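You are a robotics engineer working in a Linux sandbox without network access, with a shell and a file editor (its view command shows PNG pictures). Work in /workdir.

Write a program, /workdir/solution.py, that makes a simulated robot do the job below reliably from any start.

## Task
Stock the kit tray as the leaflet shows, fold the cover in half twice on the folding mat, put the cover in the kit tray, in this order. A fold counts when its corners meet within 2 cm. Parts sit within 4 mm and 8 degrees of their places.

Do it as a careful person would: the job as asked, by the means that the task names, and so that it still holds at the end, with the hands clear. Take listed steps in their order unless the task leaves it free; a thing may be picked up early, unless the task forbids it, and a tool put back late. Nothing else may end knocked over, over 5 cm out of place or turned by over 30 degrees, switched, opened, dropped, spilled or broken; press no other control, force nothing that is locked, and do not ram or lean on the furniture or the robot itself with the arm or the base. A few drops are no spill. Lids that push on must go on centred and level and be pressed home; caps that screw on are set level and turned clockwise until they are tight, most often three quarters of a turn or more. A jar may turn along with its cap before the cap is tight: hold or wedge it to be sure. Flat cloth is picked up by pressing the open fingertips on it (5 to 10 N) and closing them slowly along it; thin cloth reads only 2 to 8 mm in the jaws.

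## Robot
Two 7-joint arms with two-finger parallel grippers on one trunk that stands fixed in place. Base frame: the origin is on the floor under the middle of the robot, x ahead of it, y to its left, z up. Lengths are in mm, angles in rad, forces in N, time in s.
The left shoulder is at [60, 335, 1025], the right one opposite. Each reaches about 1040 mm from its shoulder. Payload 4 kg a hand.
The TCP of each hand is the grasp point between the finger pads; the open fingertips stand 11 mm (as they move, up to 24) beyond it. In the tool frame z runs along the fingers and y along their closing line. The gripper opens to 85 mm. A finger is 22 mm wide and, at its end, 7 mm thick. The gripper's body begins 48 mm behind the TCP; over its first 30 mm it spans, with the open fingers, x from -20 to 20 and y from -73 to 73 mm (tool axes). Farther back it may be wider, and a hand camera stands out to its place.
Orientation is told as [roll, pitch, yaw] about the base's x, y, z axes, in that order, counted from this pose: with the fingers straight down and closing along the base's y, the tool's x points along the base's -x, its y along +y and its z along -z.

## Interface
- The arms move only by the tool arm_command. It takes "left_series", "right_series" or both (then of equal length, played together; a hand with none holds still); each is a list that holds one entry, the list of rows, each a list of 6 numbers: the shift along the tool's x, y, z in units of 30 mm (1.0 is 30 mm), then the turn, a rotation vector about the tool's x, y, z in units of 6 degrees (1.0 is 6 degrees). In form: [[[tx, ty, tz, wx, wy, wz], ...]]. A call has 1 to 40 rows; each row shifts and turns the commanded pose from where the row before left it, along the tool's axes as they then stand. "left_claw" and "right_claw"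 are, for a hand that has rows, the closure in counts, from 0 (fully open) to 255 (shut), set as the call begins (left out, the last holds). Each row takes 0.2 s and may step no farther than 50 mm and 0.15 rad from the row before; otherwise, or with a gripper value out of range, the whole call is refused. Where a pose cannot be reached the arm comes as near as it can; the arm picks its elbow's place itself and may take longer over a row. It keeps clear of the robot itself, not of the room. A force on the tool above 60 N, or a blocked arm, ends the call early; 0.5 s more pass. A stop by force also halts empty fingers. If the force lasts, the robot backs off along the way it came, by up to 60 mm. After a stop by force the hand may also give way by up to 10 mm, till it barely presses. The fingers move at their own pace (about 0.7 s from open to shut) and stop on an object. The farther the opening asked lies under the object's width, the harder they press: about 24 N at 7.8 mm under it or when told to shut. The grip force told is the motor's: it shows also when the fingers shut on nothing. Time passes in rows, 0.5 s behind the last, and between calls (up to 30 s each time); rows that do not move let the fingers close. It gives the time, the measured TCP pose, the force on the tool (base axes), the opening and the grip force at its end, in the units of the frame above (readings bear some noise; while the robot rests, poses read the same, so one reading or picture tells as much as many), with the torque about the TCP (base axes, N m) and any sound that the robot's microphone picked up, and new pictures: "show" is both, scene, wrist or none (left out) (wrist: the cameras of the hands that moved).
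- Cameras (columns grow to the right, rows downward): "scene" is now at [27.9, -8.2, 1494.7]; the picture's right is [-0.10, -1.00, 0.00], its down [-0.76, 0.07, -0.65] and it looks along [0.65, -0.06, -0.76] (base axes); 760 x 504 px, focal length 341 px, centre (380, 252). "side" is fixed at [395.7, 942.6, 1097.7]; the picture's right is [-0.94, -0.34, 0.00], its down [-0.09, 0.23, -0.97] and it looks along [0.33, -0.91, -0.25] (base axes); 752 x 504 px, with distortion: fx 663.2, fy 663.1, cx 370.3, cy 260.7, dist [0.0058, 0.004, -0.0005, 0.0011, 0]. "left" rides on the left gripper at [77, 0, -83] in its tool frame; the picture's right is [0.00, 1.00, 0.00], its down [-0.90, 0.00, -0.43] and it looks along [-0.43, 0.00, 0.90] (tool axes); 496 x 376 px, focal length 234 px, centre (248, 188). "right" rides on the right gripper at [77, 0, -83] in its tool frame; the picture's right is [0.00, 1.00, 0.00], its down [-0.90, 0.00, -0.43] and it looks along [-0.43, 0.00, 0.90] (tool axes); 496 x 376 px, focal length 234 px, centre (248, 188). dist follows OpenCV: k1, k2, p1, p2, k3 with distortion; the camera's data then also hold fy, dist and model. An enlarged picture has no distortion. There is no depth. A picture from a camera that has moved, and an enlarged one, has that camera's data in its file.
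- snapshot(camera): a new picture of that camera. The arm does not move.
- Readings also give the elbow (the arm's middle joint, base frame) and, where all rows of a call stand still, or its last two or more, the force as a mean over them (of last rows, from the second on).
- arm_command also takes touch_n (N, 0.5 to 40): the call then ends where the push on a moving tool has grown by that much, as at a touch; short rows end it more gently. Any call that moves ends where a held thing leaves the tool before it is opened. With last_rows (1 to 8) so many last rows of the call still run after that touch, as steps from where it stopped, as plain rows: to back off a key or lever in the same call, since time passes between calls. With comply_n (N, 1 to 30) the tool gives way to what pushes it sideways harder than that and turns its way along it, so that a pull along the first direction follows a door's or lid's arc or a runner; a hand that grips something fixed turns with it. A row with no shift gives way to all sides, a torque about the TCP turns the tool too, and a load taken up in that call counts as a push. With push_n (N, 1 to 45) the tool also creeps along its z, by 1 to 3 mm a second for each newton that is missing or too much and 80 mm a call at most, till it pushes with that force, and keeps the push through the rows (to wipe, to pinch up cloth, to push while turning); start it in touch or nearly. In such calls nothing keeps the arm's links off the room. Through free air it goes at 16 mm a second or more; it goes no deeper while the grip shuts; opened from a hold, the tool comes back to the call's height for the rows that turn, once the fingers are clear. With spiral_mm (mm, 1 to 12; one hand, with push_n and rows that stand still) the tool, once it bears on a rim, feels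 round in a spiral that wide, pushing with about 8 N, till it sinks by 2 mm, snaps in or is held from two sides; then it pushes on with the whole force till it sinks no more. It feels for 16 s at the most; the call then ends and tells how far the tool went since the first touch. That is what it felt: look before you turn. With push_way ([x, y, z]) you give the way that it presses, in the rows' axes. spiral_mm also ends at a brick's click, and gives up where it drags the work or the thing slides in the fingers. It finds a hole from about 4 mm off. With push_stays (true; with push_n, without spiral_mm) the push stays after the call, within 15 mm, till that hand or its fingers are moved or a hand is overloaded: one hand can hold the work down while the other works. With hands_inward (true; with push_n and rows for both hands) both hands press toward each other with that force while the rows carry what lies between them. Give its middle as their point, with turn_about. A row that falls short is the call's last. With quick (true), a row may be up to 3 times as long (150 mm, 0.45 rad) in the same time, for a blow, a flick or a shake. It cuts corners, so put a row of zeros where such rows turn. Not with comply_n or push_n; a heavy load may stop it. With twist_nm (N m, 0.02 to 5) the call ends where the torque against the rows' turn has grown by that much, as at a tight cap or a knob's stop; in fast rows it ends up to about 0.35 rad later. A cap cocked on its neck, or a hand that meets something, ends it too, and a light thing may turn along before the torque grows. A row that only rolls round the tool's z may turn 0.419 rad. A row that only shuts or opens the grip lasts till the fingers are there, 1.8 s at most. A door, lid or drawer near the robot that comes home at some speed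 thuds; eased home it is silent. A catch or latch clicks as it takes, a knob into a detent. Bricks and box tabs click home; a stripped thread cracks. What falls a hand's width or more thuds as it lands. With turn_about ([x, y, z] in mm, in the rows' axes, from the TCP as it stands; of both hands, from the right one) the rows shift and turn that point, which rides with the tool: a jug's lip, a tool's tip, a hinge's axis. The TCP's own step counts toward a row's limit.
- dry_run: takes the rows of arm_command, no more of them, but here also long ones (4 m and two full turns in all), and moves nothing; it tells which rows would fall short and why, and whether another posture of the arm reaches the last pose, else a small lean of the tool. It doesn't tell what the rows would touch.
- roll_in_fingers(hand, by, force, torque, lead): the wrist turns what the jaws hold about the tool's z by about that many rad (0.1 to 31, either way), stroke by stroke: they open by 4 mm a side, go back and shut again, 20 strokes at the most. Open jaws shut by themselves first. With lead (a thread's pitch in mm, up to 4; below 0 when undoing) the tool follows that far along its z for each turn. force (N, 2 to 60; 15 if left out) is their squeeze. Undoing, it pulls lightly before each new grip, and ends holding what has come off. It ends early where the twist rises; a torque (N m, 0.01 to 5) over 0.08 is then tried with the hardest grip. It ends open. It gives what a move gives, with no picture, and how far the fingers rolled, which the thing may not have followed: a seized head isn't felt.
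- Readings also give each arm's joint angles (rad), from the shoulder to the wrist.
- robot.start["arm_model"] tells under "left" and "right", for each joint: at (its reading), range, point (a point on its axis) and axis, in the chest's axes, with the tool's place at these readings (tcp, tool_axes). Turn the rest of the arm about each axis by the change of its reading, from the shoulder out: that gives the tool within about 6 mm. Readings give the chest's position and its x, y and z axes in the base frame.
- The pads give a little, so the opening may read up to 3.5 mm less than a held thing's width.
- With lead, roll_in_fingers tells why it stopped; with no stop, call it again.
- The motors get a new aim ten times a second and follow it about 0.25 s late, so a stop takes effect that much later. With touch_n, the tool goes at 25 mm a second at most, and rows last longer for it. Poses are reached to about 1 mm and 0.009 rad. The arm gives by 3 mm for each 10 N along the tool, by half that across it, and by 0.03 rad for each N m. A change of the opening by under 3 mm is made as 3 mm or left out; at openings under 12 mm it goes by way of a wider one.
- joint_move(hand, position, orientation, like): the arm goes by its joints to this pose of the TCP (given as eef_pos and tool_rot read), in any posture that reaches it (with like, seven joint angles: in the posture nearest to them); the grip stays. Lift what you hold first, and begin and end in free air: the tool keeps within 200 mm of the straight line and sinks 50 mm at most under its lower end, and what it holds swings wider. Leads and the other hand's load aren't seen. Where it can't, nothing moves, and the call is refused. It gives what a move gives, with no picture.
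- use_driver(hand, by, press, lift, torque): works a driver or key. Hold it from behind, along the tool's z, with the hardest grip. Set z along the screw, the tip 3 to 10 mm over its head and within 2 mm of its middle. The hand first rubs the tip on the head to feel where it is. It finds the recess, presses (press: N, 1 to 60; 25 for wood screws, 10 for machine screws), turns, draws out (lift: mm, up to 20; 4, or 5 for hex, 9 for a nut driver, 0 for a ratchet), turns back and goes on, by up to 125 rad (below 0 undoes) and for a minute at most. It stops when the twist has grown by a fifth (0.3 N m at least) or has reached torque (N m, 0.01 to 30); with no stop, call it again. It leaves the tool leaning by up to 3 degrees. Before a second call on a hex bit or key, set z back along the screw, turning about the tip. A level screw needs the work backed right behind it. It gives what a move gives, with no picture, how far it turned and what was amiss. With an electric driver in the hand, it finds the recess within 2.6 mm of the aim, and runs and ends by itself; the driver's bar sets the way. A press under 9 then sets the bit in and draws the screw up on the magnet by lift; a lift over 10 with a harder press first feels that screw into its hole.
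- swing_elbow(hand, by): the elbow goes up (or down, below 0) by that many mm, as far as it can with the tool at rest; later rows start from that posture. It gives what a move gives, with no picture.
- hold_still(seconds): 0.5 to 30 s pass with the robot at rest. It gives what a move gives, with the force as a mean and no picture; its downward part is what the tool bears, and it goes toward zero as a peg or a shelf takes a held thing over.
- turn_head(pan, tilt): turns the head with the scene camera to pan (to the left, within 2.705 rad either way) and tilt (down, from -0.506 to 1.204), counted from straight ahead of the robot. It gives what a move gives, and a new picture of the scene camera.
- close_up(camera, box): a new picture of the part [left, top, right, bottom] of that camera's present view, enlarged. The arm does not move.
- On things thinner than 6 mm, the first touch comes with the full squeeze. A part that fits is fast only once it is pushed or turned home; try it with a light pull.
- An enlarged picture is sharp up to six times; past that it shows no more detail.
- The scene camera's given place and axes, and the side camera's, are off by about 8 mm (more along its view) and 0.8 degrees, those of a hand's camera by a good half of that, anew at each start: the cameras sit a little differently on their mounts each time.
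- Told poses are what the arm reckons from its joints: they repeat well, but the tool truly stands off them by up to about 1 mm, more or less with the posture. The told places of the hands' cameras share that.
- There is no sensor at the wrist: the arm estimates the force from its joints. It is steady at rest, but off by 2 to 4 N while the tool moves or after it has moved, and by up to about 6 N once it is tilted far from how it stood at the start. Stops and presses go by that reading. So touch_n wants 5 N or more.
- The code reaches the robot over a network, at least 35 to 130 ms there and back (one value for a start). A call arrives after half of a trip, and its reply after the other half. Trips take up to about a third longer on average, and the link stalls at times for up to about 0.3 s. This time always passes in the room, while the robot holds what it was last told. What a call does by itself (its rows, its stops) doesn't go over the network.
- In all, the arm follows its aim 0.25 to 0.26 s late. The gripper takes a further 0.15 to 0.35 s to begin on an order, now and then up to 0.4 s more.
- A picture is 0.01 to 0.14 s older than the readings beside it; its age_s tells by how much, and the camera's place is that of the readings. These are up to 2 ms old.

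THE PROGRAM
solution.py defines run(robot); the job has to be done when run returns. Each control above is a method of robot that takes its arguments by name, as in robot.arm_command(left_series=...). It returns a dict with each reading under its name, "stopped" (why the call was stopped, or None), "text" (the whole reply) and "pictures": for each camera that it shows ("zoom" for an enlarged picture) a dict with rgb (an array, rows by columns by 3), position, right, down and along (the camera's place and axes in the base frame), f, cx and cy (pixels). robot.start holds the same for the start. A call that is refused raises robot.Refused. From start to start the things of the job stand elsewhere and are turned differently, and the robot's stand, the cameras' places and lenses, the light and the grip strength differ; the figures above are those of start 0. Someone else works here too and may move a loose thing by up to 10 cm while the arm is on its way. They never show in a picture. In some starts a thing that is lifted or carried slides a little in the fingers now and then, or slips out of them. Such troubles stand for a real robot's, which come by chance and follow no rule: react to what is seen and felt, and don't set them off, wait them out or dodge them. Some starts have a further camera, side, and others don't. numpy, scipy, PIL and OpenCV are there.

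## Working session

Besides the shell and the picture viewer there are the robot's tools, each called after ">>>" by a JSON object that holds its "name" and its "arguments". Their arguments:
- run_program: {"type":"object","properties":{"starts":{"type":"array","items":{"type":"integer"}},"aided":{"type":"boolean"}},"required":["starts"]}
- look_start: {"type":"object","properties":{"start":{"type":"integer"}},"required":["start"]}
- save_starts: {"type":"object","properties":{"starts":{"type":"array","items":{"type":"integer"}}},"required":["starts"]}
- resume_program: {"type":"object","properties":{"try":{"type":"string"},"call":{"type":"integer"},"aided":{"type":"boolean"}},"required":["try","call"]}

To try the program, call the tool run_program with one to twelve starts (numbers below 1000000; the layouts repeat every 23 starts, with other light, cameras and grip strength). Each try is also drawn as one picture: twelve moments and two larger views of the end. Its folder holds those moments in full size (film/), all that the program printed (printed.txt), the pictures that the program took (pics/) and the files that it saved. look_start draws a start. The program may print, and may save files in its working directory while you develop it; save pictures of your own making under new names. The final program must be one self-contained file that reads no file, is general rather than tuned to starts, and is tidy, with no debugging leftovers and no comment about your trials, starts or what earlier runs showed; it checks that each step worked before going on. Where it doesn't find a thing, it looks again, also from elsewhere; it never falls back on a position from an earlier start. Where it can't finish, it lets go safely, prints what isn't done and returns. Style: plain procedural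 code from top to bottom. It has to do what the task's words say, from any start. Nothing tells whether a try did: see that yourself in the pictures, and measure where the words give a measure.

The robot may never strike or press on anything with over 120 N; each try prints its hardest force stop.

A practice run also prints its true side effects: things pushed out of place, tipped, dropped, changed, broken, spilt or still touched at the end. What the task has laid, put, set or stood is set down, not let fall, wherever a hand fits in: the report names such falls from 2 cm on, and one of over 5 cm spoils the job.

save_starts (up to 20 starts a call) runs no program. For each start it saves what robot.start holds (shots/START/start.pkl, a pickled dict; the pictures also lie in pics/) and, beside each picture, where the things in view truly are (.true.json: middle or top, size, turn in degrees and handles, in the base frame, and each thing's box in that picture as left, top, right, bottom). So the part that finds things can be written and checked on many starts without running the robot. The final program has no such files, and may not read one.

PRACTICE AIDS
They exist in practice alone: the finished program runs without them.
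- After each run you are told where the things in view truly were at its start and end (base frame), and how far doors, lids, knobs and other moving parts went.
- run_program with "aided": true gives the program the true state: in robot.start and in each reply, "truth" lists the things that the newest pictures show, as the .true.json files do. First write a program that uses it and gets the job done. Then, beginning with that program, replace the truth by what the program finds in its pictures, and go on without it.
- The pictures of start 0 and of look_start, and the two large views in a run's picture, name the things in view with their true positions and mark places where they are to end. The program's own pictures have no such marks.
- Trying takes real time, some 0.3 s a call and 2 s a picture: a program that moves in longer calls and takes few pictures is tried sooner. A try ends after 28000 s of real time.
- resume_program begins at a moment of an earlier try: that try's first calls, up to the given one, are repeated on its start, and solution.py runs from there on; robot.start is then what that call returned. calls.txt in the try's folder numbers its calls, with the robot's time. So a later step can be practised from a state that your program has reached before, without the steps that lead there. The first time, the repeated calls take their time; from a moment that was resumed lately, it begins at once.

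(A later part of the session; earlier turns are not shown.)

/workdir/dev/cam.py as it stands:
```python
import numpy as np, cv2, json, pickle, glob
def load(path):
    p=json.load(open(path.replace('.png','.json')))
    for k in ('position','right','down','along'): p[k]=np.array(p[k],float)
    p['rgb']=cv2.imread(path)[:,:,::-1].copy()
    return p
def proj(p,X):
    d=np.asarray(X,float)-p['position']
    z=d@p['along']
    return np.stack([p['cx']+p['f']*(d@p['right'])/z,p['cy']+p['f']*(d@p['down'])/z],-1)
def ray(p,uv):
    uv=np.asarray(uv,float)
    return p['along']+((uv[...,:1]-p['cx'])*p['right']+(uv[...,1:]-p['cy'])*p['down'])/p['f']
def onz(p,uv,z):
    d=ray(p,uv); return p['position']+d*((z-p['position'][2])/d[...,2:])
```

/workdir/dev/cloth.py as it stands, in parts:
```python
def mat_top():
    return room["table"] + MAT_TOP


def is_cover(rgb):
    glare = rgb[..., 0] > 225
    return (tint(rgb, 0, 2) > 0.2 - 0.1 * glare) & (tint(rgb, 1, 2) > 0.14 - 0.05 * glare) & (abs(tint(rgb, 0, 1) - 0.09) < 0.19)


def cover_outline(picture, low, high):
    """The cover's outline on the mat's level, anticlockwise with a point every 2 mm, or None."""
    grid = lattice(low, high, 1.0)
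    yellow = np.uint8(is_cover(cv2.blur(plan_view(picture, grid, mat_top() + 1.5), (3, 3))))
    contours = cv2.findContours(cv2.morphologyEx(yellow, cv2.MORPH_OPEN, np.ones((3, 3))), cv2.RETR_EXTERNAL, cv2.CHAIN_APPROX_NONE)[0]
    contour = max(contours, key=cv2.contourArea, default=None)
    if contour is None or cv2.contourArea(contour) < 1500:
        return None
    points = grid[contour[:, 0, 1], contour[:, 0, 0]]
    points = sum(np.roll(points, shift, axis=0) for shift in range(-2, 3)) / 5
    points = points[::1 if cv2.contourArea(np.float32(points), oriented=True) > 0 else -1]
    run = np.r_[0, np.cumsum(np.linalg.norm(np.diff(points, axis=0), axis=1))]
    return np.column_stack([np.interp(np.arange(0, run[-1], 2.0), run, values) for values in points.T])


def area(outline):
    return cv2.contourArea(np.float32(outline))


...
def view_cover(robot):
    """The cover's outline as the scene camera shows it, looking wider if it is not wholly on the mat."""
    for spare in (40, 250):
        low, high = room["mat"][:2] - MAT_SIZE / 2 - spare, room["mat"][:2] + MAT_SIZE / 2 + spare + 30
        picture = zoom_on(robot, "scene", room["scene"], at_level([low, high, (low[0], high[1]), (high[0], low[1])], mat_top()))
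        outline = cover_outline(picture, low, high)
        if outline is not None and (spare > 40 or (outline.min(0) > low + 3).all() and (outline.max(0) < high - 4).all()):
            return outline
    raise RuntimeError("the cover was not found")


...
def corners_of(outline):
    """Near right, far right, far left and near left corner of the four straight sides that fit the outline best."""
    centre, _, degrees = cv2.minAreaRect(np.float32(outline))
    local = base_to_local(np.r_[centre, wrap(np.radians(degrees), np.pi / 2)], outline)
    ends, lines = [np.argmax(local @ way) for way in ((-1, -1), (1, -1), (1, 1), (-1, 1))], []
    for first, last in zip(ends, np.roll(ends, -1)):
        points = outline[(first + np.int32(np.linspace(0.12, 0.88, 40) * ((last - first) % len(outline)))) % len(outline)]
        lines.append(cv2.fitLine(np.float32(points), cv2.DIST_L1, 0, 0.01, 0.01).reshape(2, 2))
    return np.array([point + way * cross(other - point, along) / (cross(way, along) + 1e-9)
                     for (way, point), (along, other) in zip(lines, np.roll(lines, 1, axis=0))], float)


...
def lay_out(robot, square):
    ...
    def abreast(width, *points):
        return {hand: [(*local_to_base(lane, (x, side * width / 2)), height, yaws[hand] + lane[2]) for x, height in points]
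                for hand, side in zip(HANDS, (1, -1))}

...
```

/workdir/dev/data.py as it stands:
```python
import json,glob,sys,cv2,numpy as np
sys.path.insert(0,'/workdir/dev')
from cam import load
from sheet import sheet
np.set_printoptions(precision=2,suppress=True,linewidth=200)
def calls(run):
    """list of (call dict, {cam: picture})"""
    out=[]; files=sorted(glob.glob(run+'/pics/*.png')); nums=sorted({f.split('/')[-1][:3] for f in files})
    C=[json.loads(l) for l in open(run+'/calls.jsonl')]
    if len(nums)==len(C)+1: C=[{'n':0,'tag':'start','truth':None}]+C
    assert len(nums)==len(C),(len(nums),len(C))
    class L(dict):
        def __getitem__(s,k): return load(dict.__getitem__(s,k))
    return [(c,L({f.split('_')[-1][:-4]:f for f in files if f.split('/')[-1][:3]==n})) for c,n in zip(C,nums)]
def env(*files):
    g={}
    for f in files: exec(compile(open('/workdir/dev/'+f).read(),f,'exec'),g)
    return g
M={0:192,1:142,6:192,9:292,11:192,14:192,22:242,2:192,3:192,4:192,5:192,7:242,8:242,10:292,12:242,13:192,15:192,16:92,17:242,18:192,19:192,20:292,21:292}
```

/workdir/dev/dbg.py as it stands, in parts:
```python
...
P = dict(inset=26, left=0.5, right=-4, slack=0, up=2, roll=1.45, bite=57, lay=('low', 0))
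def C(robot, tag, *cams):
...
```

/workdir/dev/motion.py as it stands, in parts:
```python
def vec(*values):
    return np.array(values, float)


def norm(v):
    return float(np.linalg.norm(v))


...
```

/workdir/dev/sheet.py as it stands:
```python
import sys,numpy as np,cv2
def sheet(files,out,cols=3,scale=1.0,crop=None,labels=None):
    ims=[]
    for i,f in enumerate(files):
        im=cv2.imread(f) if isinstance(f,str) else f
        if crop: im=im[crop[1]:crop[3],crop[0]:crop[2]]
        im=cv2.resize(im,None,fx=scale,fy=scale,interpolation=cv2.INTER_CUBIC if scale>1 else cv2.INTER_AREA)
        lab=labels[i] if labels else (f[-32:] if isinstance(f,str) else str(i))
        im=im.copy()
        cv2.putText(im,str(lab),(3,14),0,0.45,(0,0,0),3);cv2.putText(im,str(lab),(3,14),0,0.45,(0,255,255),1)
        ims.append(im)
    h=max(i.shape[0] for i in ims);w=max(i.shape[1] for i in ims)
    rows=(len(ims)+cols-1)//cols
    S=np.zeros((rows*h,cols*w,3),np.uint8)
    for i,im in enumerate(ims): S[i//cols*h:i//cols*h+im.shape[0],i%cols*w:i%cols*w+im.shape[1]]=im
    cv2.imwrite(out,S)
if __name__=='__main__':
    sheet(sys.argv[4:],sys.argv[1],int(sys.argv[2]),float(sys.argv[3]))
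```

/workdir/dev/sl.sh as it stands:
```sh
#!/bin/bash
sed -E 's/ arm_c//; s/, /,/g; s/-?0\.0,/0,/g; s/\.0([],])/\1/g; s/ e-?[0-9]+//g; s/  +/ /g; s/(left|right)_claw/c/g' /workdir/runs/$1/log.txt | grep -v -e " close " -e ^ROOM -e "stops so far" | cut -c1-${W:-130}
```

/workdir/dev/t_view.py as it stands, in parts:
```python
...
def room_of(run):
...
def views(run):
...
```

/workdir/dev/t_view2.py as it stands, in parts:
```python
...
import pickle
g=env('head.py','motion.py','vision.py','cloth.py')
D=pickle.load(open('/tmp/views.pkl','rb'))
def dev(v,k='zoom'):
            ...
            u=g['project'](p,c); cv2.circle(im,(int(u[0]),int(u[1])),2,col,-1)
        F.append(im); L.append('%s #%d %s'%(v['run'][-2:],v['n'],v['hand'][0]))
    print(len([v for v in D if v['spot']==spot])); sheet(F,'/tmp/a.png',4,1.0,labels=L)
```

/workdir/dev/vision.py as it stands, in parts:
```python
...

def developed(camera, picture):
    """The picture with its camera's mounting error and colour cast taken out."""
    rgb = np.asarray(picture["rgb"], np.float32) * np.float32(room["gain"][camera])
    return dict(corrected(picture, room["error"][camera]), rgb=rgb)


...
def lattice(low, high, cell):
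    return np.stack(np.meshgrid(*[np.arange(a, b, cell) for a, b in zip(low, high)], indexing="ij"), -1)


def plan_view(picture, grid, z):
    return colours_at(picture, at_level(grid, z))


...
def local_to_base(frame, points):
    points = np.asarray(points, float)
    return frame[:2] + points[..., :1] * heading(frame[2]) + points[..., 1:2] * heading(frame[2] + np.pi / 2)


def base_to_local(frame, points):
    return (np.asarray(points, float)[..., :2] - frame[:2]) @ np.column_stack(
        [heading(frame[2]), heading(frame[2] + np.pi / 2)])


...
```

View /tmp/a.png

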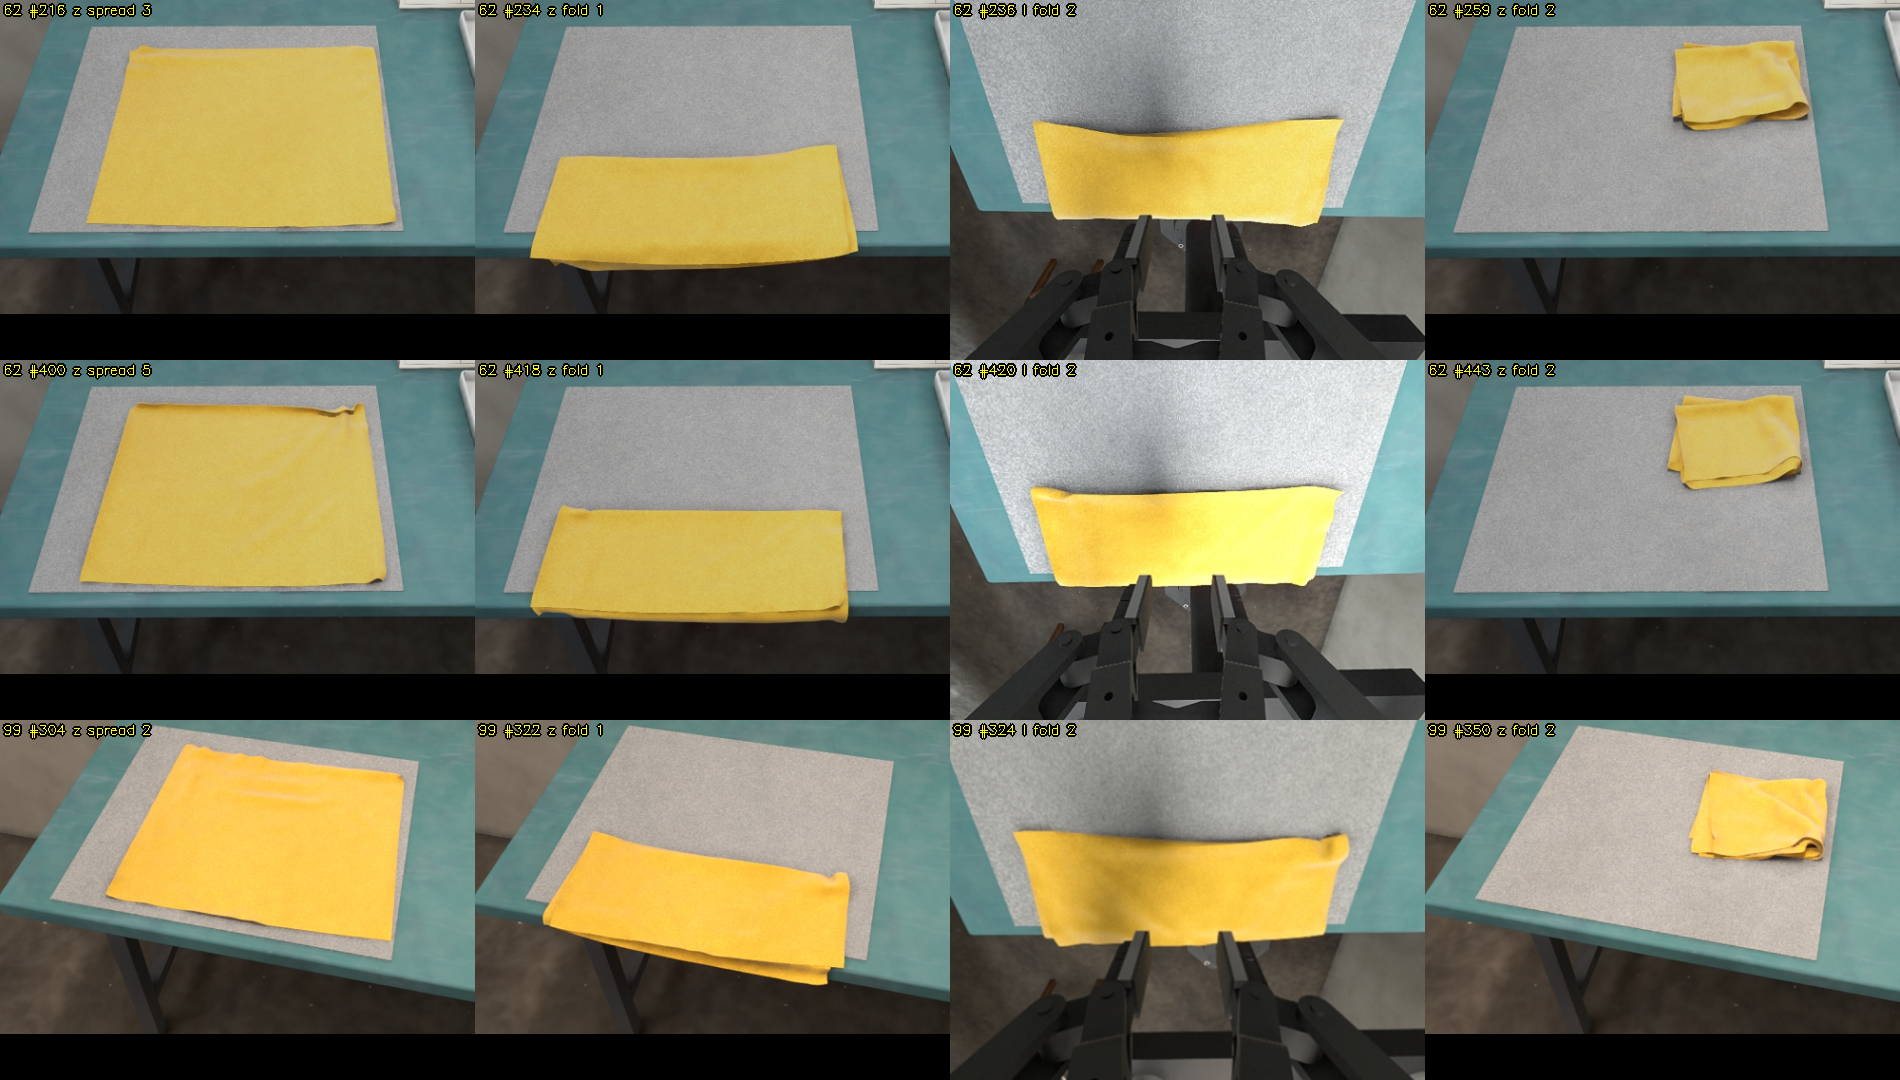

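```bash
cd /workdir; W=230 dev/sl.sh 050_start62 | sed -n '/^C flat #400/,/^C strip #418/p' | cut -c1-230; cat dev/t_fold.py
```

```text
C flat #400 36.4 35.6 [[523,277,743],[523,-132,743],[867,-130,754],[874,251,745]] [344,351,381,409,519,533]
== fold 1
#401 725.8 14 c=147 c=147 |l [701,250.7,925.2] r[0,0,-1.58] F[-0.6,0.8,-1.6] w36.4 |r [689.2,-112.3,925.3] r[0,0,-1.58] F[-0.6,-0.4,-0.6] w35.6
C along [699.87 235.34] -0.01 [-178.5 175. ]
C along [690.09 -99.38] -0.01 [-171.5 176. ]
#404 727.5 5 c=147 |l [695.6,249.4,773.6] r[-0.01,0,-1.59] F[0.3,0.6,0.3] w36.4
#405 729.5 7 push_n=8.3 |l [695.8,250.3,765.4] r[0,0,-1.59] F[-4.4,2.4,8.3] w37.2
 cover [[524,277,743],[523,-132,743],[867,-130,754],[874,251,745]] 0.95 758.0
#406 735.6 4 push_n=8.3 c=255 |l [698.3,249.4,766.8] r[0.01,0,-1.59] F[1.3,1.8,8.2] w2.8
 cover [[549,286,743],[522,-126,743],[866,-130,755],[858,258,745]] 0.92 758.0
#407 737.2 5 c=147 |r [688.8,-114.4,773.2] r[0,0,-1.58] F[0.3,-0.8,-0.1] w35.6
#408 739.1 7 push_n=7.9 |r [689.9,-113.9,766.6] r[0,0,-1.58] F[-2.6,-1.7,8.5] w36.4
#409 741.9 4 push_n=7.9 c=255 |r [690.4,-113,767.9] r[0,0,-1.58] F[-1.2,-0.3,7.7] w1.6
 cover [[553,280,743],[542,-127,743],[860,-142,754],[858,258,745]] 0.89 758.0
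#410 744.9 12 |l [697.4,250.2,967.9] r[-0.01,0,-1.59] F[1,1.2,-1] w2.4 |r [688.6,-113.2,969.8] r[0,0,-1.58] F[-0.7,1.2,-1.3] w1.6
 cover [[660,272,797],[681,-120,786],[683,-135,755],[714,262,779]] 0.11 953.0
#411 748.5 15 |l [438.2,272.8,877.4] r[0,0,-1.57] F[-0.1,1.2,-1.9] w2.4 |r [438.5,-88.6,876.4] r[0,0,-1.58] F[0,-0.3,-1.6] w1.6
 cover [[405,298,705],[426,-97,692],[437,-112,662],[438,288,688]] 0.1 862.0
#412 751.8 13 |l [632.5,274,780.8] r[0.01,0,-1.57] F[-1.3,0.6,-1.4] w2.4 |r [632.2,-86.9,778.8] r[0,0,-1.56] F[-0.8,0.6,-1.2] w1.6
 cover [[486,300,742],[484,-106,741],[479,-111,709],[477,288,736]] 0.46 766.0
#413 753.6 3 c=165 c=165 |l [632.4,273.9,780.6] r[0.01,0,-1.57] F[-1.1,0.8,-1.5] w30.4 |r [632.2,-87,779] r[0,0,-1.56] F[-0.5,0.6,-1.6] w29.6
 cover [[485,300,742],[484,-106,741],[479,-111,709],[477,288,735]] 0.47 757.0
#414 755.5 3 |l [632,273.6,866.5] r[0,0,-1.58] F[-1,0.8,-0.8] w30.4 |r [632,-88.4,867.9] r[0,0,-1.56] F[-0.7,0.3,-1.6] w29.6
#415 758.5 12 c=147 c=147 |l [429.1,599.9,1000.3] r[0,0,3.14] F[-0.6,0.2,-0.8] w36.4 |r [428.1,-299.2,1000.8] r[0,0,3.14] F[0.1,0.9,-0.6] w36.4
C strip #418 36.4 36.4 [[485,300,742],[484,-106,741],[479,-111,709],[477,288,735]] [16,32,394,399,406,412]
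import sys,glob,re,numpy as np
def pts(l): return np.array(eval(re.search(r'\[\[.*?\]\]',l).group(0)),float)
for pat in sys.argv[1:]:
  for d in sorted(glob.glob('/workdir/runs/%s*'%pat)):
    try: L=open(d+'/log.txt').read().split('\n')
    except OSError: continue
    n=0
    for l in L:
        if l.startswith('== spread'): n+=1
        if l.startswith('C flat'):
            o=pts(l); c=o.mean(0)
            idx=[int(np.argmax((o-c)[:,:2]@w)) for w in ((-1,-1),(1,-1),(1,1),(-1,1))]  # NR FR FL NL
            o=o[idx]; ref=np.array([(-174,-207),(174,-207),(174,207),(-174,207)])
            q=o[:,:2]-c[:2]; a=np.arctan2((ref[:,0]*q[:,1]-ref[:,1]*q[:,0]).sum(),(ref*q).sum())
            e=q@np.array([[np.cos(a),-np.sin(a)],[np.sin(a),np.cos(a)]])-ref
            print('\n'+d[14:].replace('_start','/'),'n%d'%(n-1),'flat',' '.join('%d,%d,%d'%(*r,z-743) for r,z in zip(e,o[:,2])),end=''); n=0
        f=lambda v:'%d,%d,%d'%tuple(v)
        if l.startswith('C strip'):
            o=pts(l)[idx]; print(' | strip R',f(o[1]-o[0]),'L',f(o[2]-o[3]),end='')
        if l.startswith(('C packet','C end')):
            o=pts(l)[idx]; print(' |',l[2:5],' '.join(f(p-o[0]) for p in o[1:]),'gap %d'%np.linalg.norm(o[:,None]-o,axis=-1).max(),end='')
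print()
```

```bash
cd /workdir; head -5 runs/050_start62/calls.txt | cut -c1-300; sed -n '405,410p' runs/050_start62/calls.txt | cut -c1-300; cat > dev/t_asym.py <<'EOF'
import sys,glob,re,numpy as np
def pts(l): return np.array(eval(re.search(r'\[\[.*?\]\]',l).group(0)),float)
for pat in sys.argv[1:]:
  for d in sorted(glob.glob('/workdir/runs/%s*'%pat)):
    try: L=open(d+'/log.txt').read().split('\n')
    except OSError: continue
    for i,l in enumerate(L):
        if l.startswith('C flat'):
            o=pts(l); c=o.mean(0)
            idx=[int(np.argmax((o-c)[:,:2]@w)) for w in ((-1,-1),(1,-1),(1,1),(-1,1))]  # NR FR FL NL
            cur=o[idx]; out={}; al=[]; last=None; hang=None
            for k in range(i+1,min(i+60,len(L))):
                s=L[k]
                if s.startswith(('C strip','== spread')): break
                if s.startswith('C along'): v=re.findall(r'\[(.*?)\]',s)[1].split(); al.append(float(v[1])-float(v[0]))
                if s.startswith('#') and 'push_n' in s and 'claw=255' not in s: last=s
                if s.startswith('#') and 'push_n' in s and 'claw=255' in s and L[k+1].startswith('      cover'):
                    h='L' if '|l' in s else 'R'; new=pts(L[k+1])[idx]; n,f=(3,2) if h=='L' else (0,1)
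                    r=re.search(r' r\[(.*?)\] F\[(.*?)\] w(\S+)',last); r2=re.search(r' r\[(.*?)\] F\[(.*?)\] w(\S+)',s)
                    p=np.array(eval(re.search(r'\|. (\[.*?\])',last)[1])); p2=np.array(eval(re.search(r'\|. (\[.*?\])',s)[1]))
                    out[h]='%s near%+3d far%+3d dx%+.1f pit %5s>%5s rol %5s F%s w%s'%(h,new[n,0]-cur[n,0],cur[f,0]-new[f,0],p2[0]-p[0],r[1].split(',')[1].strip(),r2[1].split(',')[1].strip(),r[1].split(',')[0],r[2].replace(' ',''),r2[3]); cur=new
                if s.startswith('      cover') and hang is None and pts(s)[:,2].min()>750 and len(out)==2: hang=pts(s)[idx]
            if hang is not None and len(al)==2: print(d[14:].replace('_start','/'),'hang L%+3d R%+3d'%(hang[3,2]-hang[2,2],hang[0,2]-hang[1,2]),'len %d %d'%tuple(al),'|',out['L'],'|',out['R'])
EOF
python dev/t_asym.py 050 047 038
```

```text
1 1.6 s turn_head
2 5.0 s arm_command
3 5.0 s snapshot
4 5.1 s snapshot
5 8.9 s arm_command
405 729.5 s arm_command
406 735.6 s arm_command
407 737.2 s arm_command
408 739.1 s arm_command
409 741.9 s arm_command
410 744.9 s arm_command
050/62 hang L+23 R -6 len 349 355 | L near+17 far +3 dx+1.3 pit   0.0>  0.0 rol  -0.0 F-2.0,1.2,8.6 w1.6 | R near+17 far+10 dx+1.5 pit  -0.0>  0.0 rol   0.0 F-2.2,-0.5,6.4 w2.4
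050/62 hang L+18 R+31 len 353 347 | L near+26 far+16 dx+2.5 pit   0.0>  0.0 rol  -0.0 F-4.4,2.4,8.3 w2.8 | R near+20 far +6 dx+0.5 pit  -0.0>  0.0 rol   0.0 F-2.6,-1.7,8.5 w1.6
050/79 hang L +2 R +0 len 357 354 | L near+18 far+16 dx+0.2 pit  -0.0> -0.0 rol -0.01 F-2.0,-0.3,8.6 w2.0 | R near+19 far+13 dx+0.4 pit -0.18>-0.18 rol   0.0 F-0.5,-2.4,7.2 w2.3
050/90 hang L -5 R -8 len 354 356 | L near+15 far+18 dx+1.4 pit   0.0> -0.0 rol  -0.0 F-2.5,-1.5,8.5 w2.7 | R near+20 far +6 dx+2.9 pit  -0.4> -0.4 rol   0.0 F1.3,-0.5,6.2 w2.0
050/91 hang L -7 R -8 len 356 350 | L near+19 far+14 dx+1.2 pit  -0.0>-0.01 rol   0.0 F-3.9,-1.0,9.3 w3.6 | R near+19 far+15 dx+1.5 pit  -0.2> -0.2 rol  -0.0 F-2.0,-1.7,7.1 w2.3
050/92 hang L +0 R -4 len 360 350 | L near+18 far+14 dx+1.2 pit   0.0> -0.0 rol  -0.0 F-3.6,-3.6,8.9 w2.9 | R near+17 far +5 dx+2.0 pit  -0.0>  0.0 rol   0.0 F-4.9,-1.6,9.6 w2.3
050/93 hang L +7 R -8 len 347 353 | L near +0 far +6 dx+1.4 pit   0.0>  0.0 rol   0.0 F-2.5,-0.9,7.8 w5.9 | R near+16 far+14 dx+1.4 pit   0.0>  0.0 rol   0.0 F-3.4,1.3,8.3 w2.4
050/94 hang L -9 R -1 len 355 354 | L near+12 far+15 dx+1.6 pit   0.0>  0.0 rol  -0.0 F-3.6,0.5,7.0 w3.2 | R near+14 far+10 dx+0.5 pit -0.02>-0.02 rol   0.0 F-3.5,0.4,8.3 w2.8
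050/95 hang L -2 R-12 len 356 360 | L near+19 far+13 dx+2.3 pit  -0.0> -0.0 rol  -0.0 F-5.0,-1.5,11.6 w2.0 | R near+20 far+14 dx+1.7 pit -0.02>-0.02 rol   0.0 F-3.5,-1.3,8.7 w2.8
050/96 hang L -4 R-11 len 358 356 | L near+15 far+15 dx+1.8 pit -0.01>-0.01 rol  -0.0 F-3.6,-1.4,9.0 w2.1 | R near+20 far+13 dx+1.9 pit  -0.1> -0.1 rol   0.0 F-1.3,-1.6,9.3 w2.5
050/97 hang L +2 R -6 len 359 358 | L near+18 far+16 dx+2.5 pit  -0.0> -0.0 rol  -0.0 F-2.5,0.4,10.2 w2.4 | R near+20 far+14 dx+2.6 pit  -0.2>-0.21 rol -0.01 F-1.3,-0.9,6.1 w2.1
050/98 hang L -5 R +0 len 358 358 | L near+19 far+15 dx+1.7 pit   0.0>  0.0 rol   0.0 F-1.7,-0.8,8.9 w2.4 | R near+20 far+15 dx+1.0 pit  -0.0>  0.0 rol  -0.0 F-2.9,0.8,10.3 w3.6
050/99 hang L -2 R+23 len 353 347 | L near+18 far+17 dx+1.7 pit  -0.0> -0.0 rol  -0.0 F-4.1,1.2,9.4 w2.6 | R near+21 far +6 dx-0.4 pit -0.22>-0.23 rol  -0.0 F-2.3,-1.3,6.3 w2.0
047/64 hang L -8 R +5 len 356 356 | L near+20 far+12 dx+2.6 pit   0.0>  0.0 rol  -0.0 F-3.5,0.9,8.4 w3.3 | R near+17 far+15 dx+1.3 pit  -0.0>  0.0 rol   0.0 F-4.0,-2.8,6.9 w2.7
047/66 hang L -2 R +5 len 352 356 | L near+12 far+20 dx+1.2 pit   0.0> -0.0 rol   0.0 F-1.1,-1.4,6.5 w2.9 | R near+19 far+14 dx+1.3 pit  0.18> 0.18 rol   0.0 F0.9,-1.2,6.8 w3.5
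047/67 hang L +0 R-19 len 356 355 | L near+19 far+15 dx+1.8 pit   0.0> -0.0 rol   0.0 F-1.9,1.3,9.2 w2.8 | R near+21 far+15 dx+2.6 pit  -0.0> -0.0 rol   0.0 F-4.5,-3.3,11.3 w2.0
047/67 hang L -8 R+42 len 354 340 | L near+13 far+19 dx+1.7 pit   0.0>  0.0 rol   0.0 F-2.3,3.2,8.5 w2.8 | R near+28 far +9 dx+3.1 pit -0.04>-0.04 rol  -0.0 F-1.7,-1.0,8.3 w2.4
047/68 hang L +0 R -3 len 350 354 | L near+16 far+16 dx+2.3 pit   0.0>  0.0 rol  -0.0 F-2.6,-0.2,8.4 w2.0 | R near+10 far+21 dx+2.1 pit  0.14> 0.14 rol   0.0 F-3.0,-2.0,8.1 w2.9
047/69 hang L +2 R-12 len 357 356 | L near+17 far+14 dx+1.8 pit  -0.0> -0.0 rol  -0.0 F1.0,-0.5,9.6 w2.9 | R near+18 far+16 dx+1.6 pit  0.01>  0.0 rol   0.0 F-4.4,-2.3,7.9 w2.5
047/70 hang L-18 R+18 len 355 356 | L near+13 far+18 dx+1.6 pit   0.0> 0.01 rol   0.0 F-2.3,0.0,8.9 w2.4 | R near+29 far+11 dx+2.1 pit  -0.0>  0.0 rol   0.0 F-2.7,-0.3,9.4 w2.0
047/71 hang L -4 R-39 len 354 350 | L near+17 far+13 dx+1.7 pit   0.0>  0.0 rol   0.0 F-2.8,0.3,7.5 w2.3 | R near+18 far+18 dx+0.2 pit  -0.0>  0.0 rol  -0.0 F-4.3,-0.4,7.4 w2.9
047/85 hang L -7 R +3 len 351 352 | L near+14 far+18 dx+1.0 pit  -0.0>  0.0 rol   0.0 F-2.1,1.1,8.0 w2.4 | R near+14 far+16 dx+1.4 pit   0.0>  0.0 rol   0.0 F-4.2,-1.5,7.0 w2.0
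038/27 hang L -9 R +1 len 353 356 | L near+19 far+13 dx+1.2 pit   0.0> -0.0 rol   0.0 F-3.2,0.9,8.7 w2.8 | R near+18 far+17 dx+0.4 pit  -0.0>  0.0 rol   0.0 F-3.3,-1.3,8.4 w2.5
038/28 hang L +0 R -1 len 358 358 | L near+18 far+12 dx+1.9 pit   0.0>  0.0 rol  -0.0 F-2.3,-0.1,7.6 w2.5 | R near+19 far+16 dx-0.1 pit   0.0>  0.0 rol   0.0 F-1.2,-1.2,7.9 w2.5
038/29 hang L -2 R +2 len 352 353 | L near+20 far+13 dx+1.8 pit  -0.0> -0.0 rol   0.0 F-3.4,-0.7,8.5 w2.0 | R near+16 far+15 dx+1.7 pit   0.0>  0.0 rol   0.0 F-2.9,-1.2,9.0 w2.3
038/32 hang L -8 R -5 len 354 354 | L near+19 far+13 dx+1.6 pit   0.0>  0.0 rol  -0.0 F-4.7,0.4,9.5 w2.9 | R near+19 far +5 dx+0.8 pit  0.08> 0.08 rol   0.0 F-4.1,-1.2,8.7 w2.4
038/34 hang L +0 R -3 len 354 357 | L near+17 far+14 dx+2.4 pit   0.0>  0.0 rol   0.0 F-3.0,-0.8,9.4 w2.0 | R near+20 far+12 dx+2.0 pit   0.0> -0.0 rol  -0.0 F-2.6,-2.3,9.6 w2.4
038/39 hang L -5 R -3 len 349 353 | L near+17 far+19 dx+1.2 pit  -0.0>  0.0 rol   0.0 F-3.2,-1.5,8.1 w3.2 | R near+17 far+11 dx+0.9 pit  -0.0>  0.0 rol   0.0 F-3.0,-3.3,9.3 w2.4
038/43 hang L +1 R -8 len 349 358 | L near+18 far+11 dx+2.4 pit   0.0>  0.0 rol   0.0 F-2.9,-0.8,10.4 w3.6 | R near+18 far+15 dx+0.8 pit  0.18> 0.18 rol  -0.0 F-4.0,-1.5,6.6 w2.9
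038/47 hang L -1 R -6 len 355 351 | L near+19 far+15 dx+1.4 pit  -0.0> -0.0 rol  -0.0 F-2.0,0.7,8.5 w2.3 | R near+13 far+11 dx+2.6 pit   0.0> -0.0 rol  -0.0 F-3.6,1.1,9.9 w2.3
```

```bash
cd /workdir/dev; cat > t_flat.py <<'EOF'
# dataset: wrist pictures before the first fold with hang mismatch
from data import *
import re,pickle
from t_view import room_of
def pts(l): return np.array(eval(re.search(r'\[\[.*?\]\]',l).group(0)),float)
D=[]
for pat in sys.argv[1:]:
  for d in sorted(glob.glob('/workdir/runs/%s*'%pat)):
    L=open(d+'/log.txt').read().split('\n'); C={c['n']:(c,p) for c,p in calls(d)}; R=room_of(d)
    for i,l in enumerate(L):
        if l.startswith('C flat'):
            n=int(re.search(r'#(\d+)',l)[1]); o=pts(l); c=o.mean(0)
            idx=[int(np.argmax((o-c)[:,:2]@w)) for w in ((-1,-1),(1,-1),(1,1),(-1,1))]
            e=dict(run=d[14:].replace('_start','/'),room=R,flat=o[idx],scene=C[n][1]['zoom'],idx=idx,pin={},al=[]); cur=o[idx]
            for k in range(i+1,len(L)):
                s=L[k]
                if s.startswith(('== spread','C packet')):
                    if s.startswith('C packet'): e['packet']=pts(s)[idx]; m=int(re.search(r'#(\d+)',s)[1]); e['packet_pic']=C[m][1]['zoom']
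                    break
                if s.startswith('C along'): v=re.findall(r'\[(.*?)\]',s); e['al'].append((np.array(v[0].split(),float),float(s.split(']')[1].split('[')[0]),np.array(v[1].split(),float)))
                if s.startswith('      cover'): cur=pts(s)[idx]
                if s.startswith('#') and 'push_n' in s and 'claw=255' in s and 'strip' not in e:
                    e['pin']['left' if '|l' in s else 'right']=np.array(eval(re.search(r'\|. (\[.*?\])',s)[1])); e['pinched']=pts(L[k+1])[idx] if L[k+1].startswith('      cover') else cur
                if s.startswith('      cover') and 'hang' not in e and pts(s)[:,2].min()>750 and len(e['pin'])==2: e['hang']=cur
                if s.startswith('C strip'):
                    e['strip']=pts(s)[idx]; m=int(re.search(r'#(\d+)',s)[1]); e['strip_pic']=C[m][1]['zoom']
                    for q in range(m+1,m+5):
                        if q in C and 'left' in C[q][1]: e['strip_left']=C[q][1]['left']; break
            if 'hang' in e and 'strip' in e:
                for q in range(n+1,n+6):
                    if q in C:
                        for h in C[q][1]:
                            if h in('left','right') and h not in e: e[h]=C[q][1][h]
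                D.append(e)
pickle.dump(D,open('/tmp/flat.pkl','wb'))
for e in D:
    h=e['hang'];p=e['pinched'];s=e['strip']
    pre=lambda n,f,q:(p[f,0]-q[0])-(q[0]-p[n,0])
    ov=lambda c:(489-c[0])+max(0,741-c[2])*0.9
    pk=e.get('packet')
    print(e['run'],'hang L%+3d R%+3d'%(h[3,2]-h[2,2],h[0,2]-h[1,2]),'pinched L%+3d R%+3d'%(pre(3,2,e['pin']['left']),pre(0,1,e['pin']['right'])),'strip overhang NL%3d FL%3d NR%3d FR%3d'%(ov(s[3]),ov(s[2]),ov(s[0]),ov(s[1])),'shear L%+3d R%+3d'%(s[2,1]-s[3,1],s[1,1]-s[0,1]), '' if pk is None else ' pac '+' '.join('%d,%d,%d'%tuple(q-pk[0]) for q in pk[1:])+' low %d'%np.linalg.norm(pk[:3,None]-pk[:3],axis=-1).max())
EOF
python t_flat.py 050 047 038
```

```text
Traceback (most recent call last):
  File "/workdir/dev/t_flat.py", line 20, in <module>
    if s.startswith('C along'): v=re.findall(r'\[(.*?)\]',s); e['al'].append((np.array(v[0].split(),float),float(s.split(']')[1].split('[')[0]),np.array(v[1].split(),float)))
                                                                                                           ~~~~~^^^^^^^^^^^^^^^^^^^^^^^^^^^^^^^
ValueError: could not convert string to float: ' 1.56 None'
```

```bash
cd /workdir/dev; sed -i "s/if s.startswith('C along'): v=/if s.startswith('C along') and 'None' not in s: v=/" t_flat.py; python t_flat.py 050 047 038
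```

```text
050/62 hang L+23 R -6 pinched L +9 R +2 strip overhang NL 20 FL 44 NR 14 FR 11 shear L-24 R-13  pac -10,3,13 -25,-16,9 -24,-11,18 low 31
050/62 hang L+18 R+31 pinched L+14 R+21 strip overhang NL  4 FL 17 NR  5 FR 38 shear L-12 R -5  pac -9,-4,10 -48,-28,6 -42,-25,2 low 55
050/79 hang L +2 R +0 pinched L +2 R +6 strip overhang NL 16 FL 17 NR  9 FR 11 shear L -4 R-11  pac 4,18,-1 4,14,0 -5,2,2 low 18
050/90 hang L -5 R -8 pinched L-13 R -1 strip overhang NL 18 FL 14 NR 21 FR 17 shear L -3 R +0  pac 6,-2,2 0,-11,4 0,-9,13 low 11
050/91 hang L -7 R -8 pinched L -5 R-13 strip overhang NL 17 FL 14 NR 14 FR  9 shear L -8 R -8  pac 9,17,0 11,9,2 8,8,12 low 19
050/92 hang L +0 R -4 pinched L +1 R +6 strip overhang NL 19 FL 21 NR 29 FR 23 shear L -2 R -2  pac -5,-5,2 -4,-3,3 -4,-4,6 low 7
050/93 hang L +7 R -8 pinched L+10 R-10 strip overhang NL 13 FL 18 NR 16 FR 15 shear L+10 R -2  pac -1,1,4 -7,-2,5 -6,-25,5 low 8
050/94 hang L -9 R -1 pinched L-11 R +7 strip overhang NL 17 FL 13 NR 19 FR 18 shear L-12 R-21  pac -3,0,2 8,3,1 7,8,11 low 11
050/95 hang L -2 R-12 pinched L +1 R -3 strip overhang NL 16 FL 17 NR 19 FR 17 shear L +6 R +3  pac 1,-2,2 -13,-7,4 -22,-34,8 low 15
050/96 hang L -4 R-11 pinched L -5 R -9 strip overhang NL 16 FL 18 NR 22 FR 15 shear L +8 R +9  pac 4,-6,2 -9,-5,11 -19,-31,13 low 15
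050/97 hang L +2 R -6 pinched L +0 R -3 strip overhang NL 15 FL 13 NR 21 FR 18 shear L +7 R+11  pac 7,-2,1 8,5,19 -2,-17,5 low 21
050/98 hang L -5 R +0 pinched L +0 R +4 strip overhang NL 18 FL 17 NR 17 FR 11 shear L +1 R +1  pac 2,-3,2 -5,-3,1 -9,-12,9 low 7
050/99 hang L -2 R+23 pinched L +2 R+17 strip overhang NL 18 FL 19 NR -1 FR 31 shear L+16 R+19  pac -33,-24,0 -30,-12,2 -31,-48,11 low 40
047/63 hang L-12 R +2 pinched L -9 R -4 strip overhang NL 20 FL 10 NR 20 FR 19 shear L-13 R -1  pac 1,-2,2 2,-9,3 -10,-20,14 low 9
047/64 hang L -8 R +5 pinched L -1 R +6 strip overhang NL 24 FL 19 NR 12 FR 15 shear L -3 R-12  pac 9,15,4 5,12,4 2,10,5 low 17
047/66 hang L -2 R +5 pinched L-11 R+10 strip overhang NL 18 FL 18 NR  0 FR  4 shear L -5 R-25  pac 9,16,5 4,10,4 1,8,8 low 19
047/67 hang L +0 R-19 pinched L -5 R -8 strip overhang NL 41 FL 34 NR 52 FR 34 shear L +4 R +4 
047/67 hang L -8 R+42 pinched L-16 R+11 strip overhang NL 54 FL 31 NR 25 FR 42 shear L +7 R +7 
047/68 hang L +0 R -3 pinched L -6 R-12 strip overhang NL 23 FL 19 NR 18 FR 20 shear L +6 R +4  pac 29,-2,3 -8,-4,-2 -15,-23,-3 low 37
047/69 hang L +2 R-12 pinched L +3 R -9 strip overhang NL 14 FL 21 NR 22 FR 20 shear L +4 R +5  pac 3,-2,4 -7,-7,10 -14,-30,11 low 14
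047/70 hang L-18 R+18 pinched L-15 R+23 strip overhang NL 17 FL 13 NR -6 FR 36 shear L +5 R -3  pac -15,0,0 -14,-4,2 -29,-25,0 low 15
047/71 hang L -4 R-39 pinched L -4 R -3 strip overhang NL 20 FL 16 NR 13 FR  6 shear L +5 R +5  pac -3,-9,5 -7,-6,7 -15,-25,0 low 11
047/85 hang L -7 R +3 pinched L-11 R +0 strip overhang NL 19 FL 16 NR 12 FR 20 shear L +1 R -4  pac -2,2,2 -11,-2,-2 -14,-11,-4 low 11
038/27 hang L -9 R +1 pinched L -7 R +0 strip overhang NL 16 FL 13 NR 17 FR 14 shear L-11 R -3  pac 3,5,0 11,-4,13 1,-4,16 low 17
038/28 hang L +0 R -1 pinched L -1 R -4 strip overhang NL 13 FL 18 NR 20 FR 19 shear L+11 R +3  pac -3,-8,1 4,7,0 4,-8,5 low 16
038/29 hang L -2 R +2 pinched L -2 R +2 strip overhang NL 17 FL 17 NR 19 FR 20 shear L +8 R +4  pac 1,-1,2 -1,8,3 -8,-19,6 low 9
038/32 hang L -8 R -5 pinched L -5 R -5 strip overhang NL 21 FL 16 NR 15 FR 11 shear L -4 R -2  pac 7,3,2 6,4,3 3,3,6 low 7
038/34 hang L +0 R -3 pinched L +0 R -2 strip overhang NL 18 FL 19 NR 14 FR 13 shear L -6 R -4  pac 1,-1,2 11,7,2 10,8,3 low 13
038/39 hang L -5 R -3 pinched L -9 R +0 strip overhang NL 19 FL 20 NR 16 FR 17 shear L -5 R-14  pac 1,1,11 14,10,8 11,11,9 low 18
038/43 hang L +1 R -8 pinched L+10 R-10 strip overhang NL 13 FL 20 NR 18 FR 16 shear L+14 R +7  pac 4,-5,13 10,6,10 10,-25,16 low 15
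038/47 hang L -1 R -6 pinched L -5 R -9 strip overhang NL 18 FL 16 NR 15 FR 16 shear L +1 R-10  pac 0,0,5 -4,6,7 -8,-4,4 low 10
```

```bash
cd /workdir/dev; cat > corner.py <<'EOF'


def first_lines(shade, cloth, least):
    """Along each row of a plan view, the index at which a layer first ends: at a thin line or with the cloth."""
    slope = np.abs(cv2.Sobel(cv2.GaussianBlur(shade, (0, 0), 1, sigmaY=3), -1, 1, 0, scale=1 / 8))
    return np.argmax((slope > least) | ~cloth, axis=1)


def corners_in(picture, frame, level):
    """The top layer's corner and the corners that stand out in the packet's outline, in the packet's frame."""
    cell, low = 0.4, vec(-40, -70)
    grid = lattice(low, (80, 40), cell)
    view = plan_view(picture, local_to_base(frame, grid), level)
    outline = cover_outline(picture, frame[:2] - 80, frame[:2] + 80, level)
    outline = base_to_local(frame, outline)
    outward = outline @ (-1, 1)
    tips = outline[(outward == maximum_filter1d(outward, 7, mode="wrap")) & (outward > outward.max() - 25)]
    shade, cloth = np.log(view.sum(-1) + 10), is_cover(cv2.blur(view, (3, 3)))
    corner = tips[np.argmax(tips @ (-1, 1))]
    outer = corner.copy()
    for _ in range(3):
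        row, column = np.int32((corner - low) / cell)
        start = max(int((outer[1] - 42 - low[1]) / cell), 0)
        part = np.s_[row + 10:row + 70, start:]
        y = low[1] + cell * (start + np.median(first_lines(shade[part], cloth[part], P['least'])))
        column, start = int((y - low[1]) / cell), int((outer[0] + 28 - low[0]) / cell)
        part = np.s_[start::-1, max(column - 45, 0):column - 5]
        corner = vec(low[0] + cell * (start - np.median(first_lines(shade[part].T, cloth[part].T, P['least']))), y)
    return corner, tips
EOF
cat > t_corn.py <<'EOF'
from data import *
import pickle
from scipy.ndimage import maximum_filter1d
g=env('head.py','motion.py','vision.py','cloth.py','corner.py'); g['maximum_filter1d']=maximum_filter1d
src=open('cloth.py').read(); s=src[src.index('def cover_outline'):src.index('def area')].replace('low, high):','low, high, level):').replace('mat_top() + 1.5','level'); exec(s,g)
g['P']=dict(least=float(sys.argv[1]))
D=pickle.load(open('/tmp/views.pkl','rb'))
F=[];L=[];E=[]
for v in D:
    if v['spot']!=(-40,75): continue
    g['room'].update(v['room']); p=g['developed'](v['hand'],v['zoom']); level=g['mat_top']()+9+2*(v['hand']=='right')
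    c,tips=g['corners_in'](p,v['frame'],level)
    o=g['base_to_local'](v['frame'],v['corners']); mid=(o[:3].max(0)+o[:3].min(0))/2
    low=tips[np.linalg.norm(tips-c,axis=1)>4]; 
    if not len(low): low=tips
    goal=(low.max(0)+low.min(0))/2
    V=np.r_[tips,[c]]; sp=np.linalg.norm(V[:,None]-V,axis=-1).max(); sl=np.linalg.norm(low[:,None]-low,axis=-1).max()
    E.append(np.r_[c-o[3],goal-mid,(goal-c)-(mid-o[3])])
    print(v['run'][-2:],v['n'],v['hand'][0],'err',np.round(c-o[3]),'z%2d'%(v['corners'][3,2]-743),'goal err',np.round(goal-mid),'need',np.round(mid-o[3]),'est',np.round(goal-c),'spread %.0f low %.0f'%(sp,sl),'true xy %.0f low %.0f 3d %.0f'%(np.linalg.norm(o[:,None]-o,axis=-1).max(),np.linalg.norm(o[:3,None]-o[:3],axis=-1).max(),np.linalg.norm(v['corners'][:,None]-v['corners'],axis=-1).max()),len(tips))
    im=np.uint8(np.clip(p['rgb'][...,::-1],0,255)).copy()
    for q,col in zip(v['corners'],((255,0,0),(0,255,0),(255,0,255),(0,0,255))):
        u=g['project'](p,q); cv2.circle(im,(int(u[0]),int(u[1])),2,col,-1)
    for q,col in [(t,(255,255,0)) for t in tips]+[(c,(0,0,255))]:
        u=g['project'](p,g['at_level'](g['local_to_base'](v['frame'],q),level)); cv2.circle(im,(int(u[0]),int(u[1])),6+2*(col[2]>0),col,1)
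    F.append(im[20:260,40:280]); L.append('%s #%d %s'%(v['run'][-2:],v['n'],v['hand'][0]))
print(np.median(E,0),np.std(E,0)); sheet(F,'/tmp/a.png',8,1.0,labels=L)
EOF
python t_corn.py 0.015
```

```text
62 262 l err [ 1. -8.] z20 goal err [-4.  1.] need [12.  3.] est [ 7. 12.] spread 32 low 32 true xy 30 low 30 3d 32 2
62 280 l err [ 12. -53.] z22 goal err [-3.  3.] need [ 1. -2.] est [-14.  53.] spread 65 low 33 true xy 29 low 29 3d 30 2
79 251 l err [1. 1.] z11 goal err [ 3. 10.] need [7. 7.] est [ 9. 17.] spread 21 low 0 true xy 18 low 18 3d 19 2
79 267 l err [ 1. -0.] z16 goal err [2. 9.] need [-0. -1.] est [1. 7.] spread 7 low 0 true xy 19 low 19 3d 19 1
79 289 r err [15.  2.] z16 goal err [3. 7.] need [3. 8.] est [-9. 13.] spread 16 low 0 true xy 15 low 14 3d 16 1
79 305 r err [10.  0.] z18 goal err [3. 8.] need [-3. -4.] est [-10.   4.] spread 11 low 0 true xy 14 low 14 3d 15 1
90 453 l err [ 2. -2.] z13 goal err [-3.  9.] need [3. 3.] est [-1. 14.] spread 14 low 0 true xy 11 low 11 3d 16 1
90 478 r err [ 3. -2.] z14 goal err [3. 5.] need [10. 15.] est [10. 22.] spread 24 low 0 true xy 22 low 8 3d 25 1
90 494 r err [ 3. -3.] z15 goal err [4. 5.] need [-2.  2.] est [-1.  9.] spread 9 low 0 true xy 8 low 8 3d 14 1
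91 277 l err [ 4. -2.] z12 goal err [-0.  3.] need [-3.  1.] est [-7.  6.] spread 19 low 19 true xy 19 low 19 3d 19 2
91 302 r err [ 5. -3.] z15 goal err [0. 1.] need [-1. 14.] est [-6. 18.] spread 24 low 14 true xy 21 low 15 3d 23 2
91 318 r err [ 5. -3.] z17 goal err [1. 3.] need [-2.  3.] est [-7.  9.] spread 16 low 15 true xy 16 low 16 3d 17 2
92 238 l err [ 0. -0.] z 6 goal err [-0.  3.] need [1. 2.] est [1. 5.] spread 5 low 0 true xy 7 low 7 3d 8 1
92 263 r err [ 0. -1.] z 8 goal err [-3.  1.] need [ 1. -1.] est [-3.  1.] spread 3 low 0 true xy 7 low 7 3d 7 1
93 297 l err [-0.  4.] z 5 goal err [-3. -1.] need [ 4. 24.] est [ 0. 20.] spread 20 low 0 true xy 26 low 7 3d 26 1
93 313 l err [-1. -5.] z 2 goal err [-3.  5.] need [-0. -4.] est [-2.  5.] spread 6 low 0 true xy 9 low 9 3d 9 1
93 335 r err [  2. -22.] z 7 goal err [-3.  6.] need [3. 5.] est [-3. 33.] spread 33 low 0 true xy 14 low 14 3d 14 1
94 287 l err [-0. -5.] z11 goal err [-7. -2.] need [-4. -7.] est [-11.  -3.] spread 11 low 0 true xy 13 low 11 3d 16 1
94 303 l err [-0. -3.] z 7 goal err [-4.  0.] need [ 3. -2.] est [-1.  1.] spread 2 low 0 true xy 5 low 5 3d 8 1
94 325 r err [11. -2.] z12 goal err [-2.  2.] need [ 2. 11.] est [-11.  14.] spread 18 low 0 true xy 12 low 6 3d 15 1
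94 341 r err [ 3. -1.] z16 goal err [-4.  1.] need [-0.  3.] est [-7.  5.] spread 9 low 0 true xy 8 low 8 3d 14 1
95 329 l err [2. 5.] z 8 goal err [-1.  2.] need [18. 29.] est [15. 26.] spread 38 low 14 true xy 40 low 15 3d 41 3
95 345 l err [3. 1.] z19 goal err [-4.  6.] need [ 2. 10.] est [-6. 15.] spread 16 low 0 true xy 15 low 13 3d 21 1
95 358 l err [ 2. -2.] z20 goal err [-3. 11.] need [-4.  5.] est [-9. 17.] spread 20 low 0 true xy 20 low 20 3d 23 1
95 380 r err [7. 3.] z14 goal err [-0. 18.] need [5. 1.] est [-3. 17.] spread 17 low 0 true xy 31 low 31 3d 31 1
96 318 l err [ 1. -1.] z13 goal err [-2.  1.] need [17. 28.] est [14. 29.] spread 39 low 13 true xy 36 low 13 3d 39 3
96 334 l err [-0. -5.] z24 goal err [-2. -0.] need [-6.  6.] est [-8. 11.] spread 17 low 14 true xy 14 low 14 3d 26 2
96 347 l err [-1. -7.] z25 goal err [-2.  1.] need [-1.  8.] est [-2. 16.] spread 21 low 14 true xy 13 low 13 3d 27 2
96 369 r err [ 2. -4.] z21 goal err [-1.  0.] need [ 5. 22.] est [ 2. 26.] spread 34 low 17 true xy 30 low 17 3d 35 2
96 385 r err [-5. -7.] z18 goal err [-1. -0.] need [-27. -15.] est [-23.  -8.] spread 32 low 17 true xy 40 low 16 3d 40 2
96 398 r err [ -8. -31.] z24 goal err [-1.  1.] need [-1.  3.] est [ 6. 35.] spread 43 low 19 true xy 19 low 19 3d 24 2
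97 235 l err [3. 1.] z 5 goal err [-4.  1.] need [ 7. 18.] est [ 0. 18.] spread 18 low 0 true xy 24 low 9 3d 28 1
97 251 l err [4. 5.] z11 goal err [-3.  2.] need [ 2. 11.] est [-6.  7.] spread 9 low 0 true xy 17 low 11 3d 21 1
97 264 l err [ 4. -0.] z14 goal err [-2.  0.] need [-5. -8.] est [-11.  -8.] spread 14 low 0 true xy 14 low 11 3d 19 1
97 286 r err [20.  5.] z13 goal err [2. 3.] need [0. 5.] est [-17.   3.] spread 18 low 0 true xy 8 low 7 3d 14 1
98 258 l err [ 2. -1.] z 9 goal err [-4.  0.] need [ 7. 11.] est [ 1. 11.] spread 11 low 0 true xy 15 low 7 3d 17 1
98 274 l err [ 2. -4.] z17 goal err [1. 5.] need [-5. -4.] est [-6.  5.] spread 8 low 0 true xy 11 low 9 3d 18 1
98 287 l err [ 2. -2.] z14 goal err [-7. -1.] need [ 2. -1.] est [-7. -0.] spread 7 low 0 true xy 9 low 9 3d 15 1
98 309 r err [11. -1.] z12 goal err [-3.  2.] need [ 5. 11.] est [-9. 13.] spread 19 low 12 true xy 17 low 12 3d 20 2
98 325 r err [ 1. -1.] z13 goal err [-2.  3.] need [-4. -3.] est [-7.  1.] spread 12 low 12 true xy 12 low 12 3d 15 2
99 353 l err [-1. -2.] z11 goal err [-0.  8.] need [21. 33.] est [22. 43.] spread 59 low 31 true xy 57 low 41 3d 58 2
99 369 l err [-2. -5.] z14 goal err [0. 8.] need [-7. -5.] est [-4.  8.] spread 30 low 30 true xy 40 low 40 3d 40 2
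99 382 l err [-2. -5.] z13 goal err [-17.   5.] need [ 1. -5.] est [-14.   5.] spread 15 low 0 true xy 39 low 39 3d 39 1
99 415 r err [-0. -1.] z14 goal err [-14.   5.] need [8. 6.] est [-6. 12.] spread 13 low 0 true xy 38 low 38 3d 38 1
99 431 r err [-1. -2.] z15 goal err [-14.   5.] need [-0.  0.] est [-14.   7.] spread 15 low 0 true xy 39 low 39 3d 39 1
[ 1.74 -1.95 -2.13  2.75 -4.74  5.38] [4.97 9.52 4.23 3.85 5.38 9.92]
```

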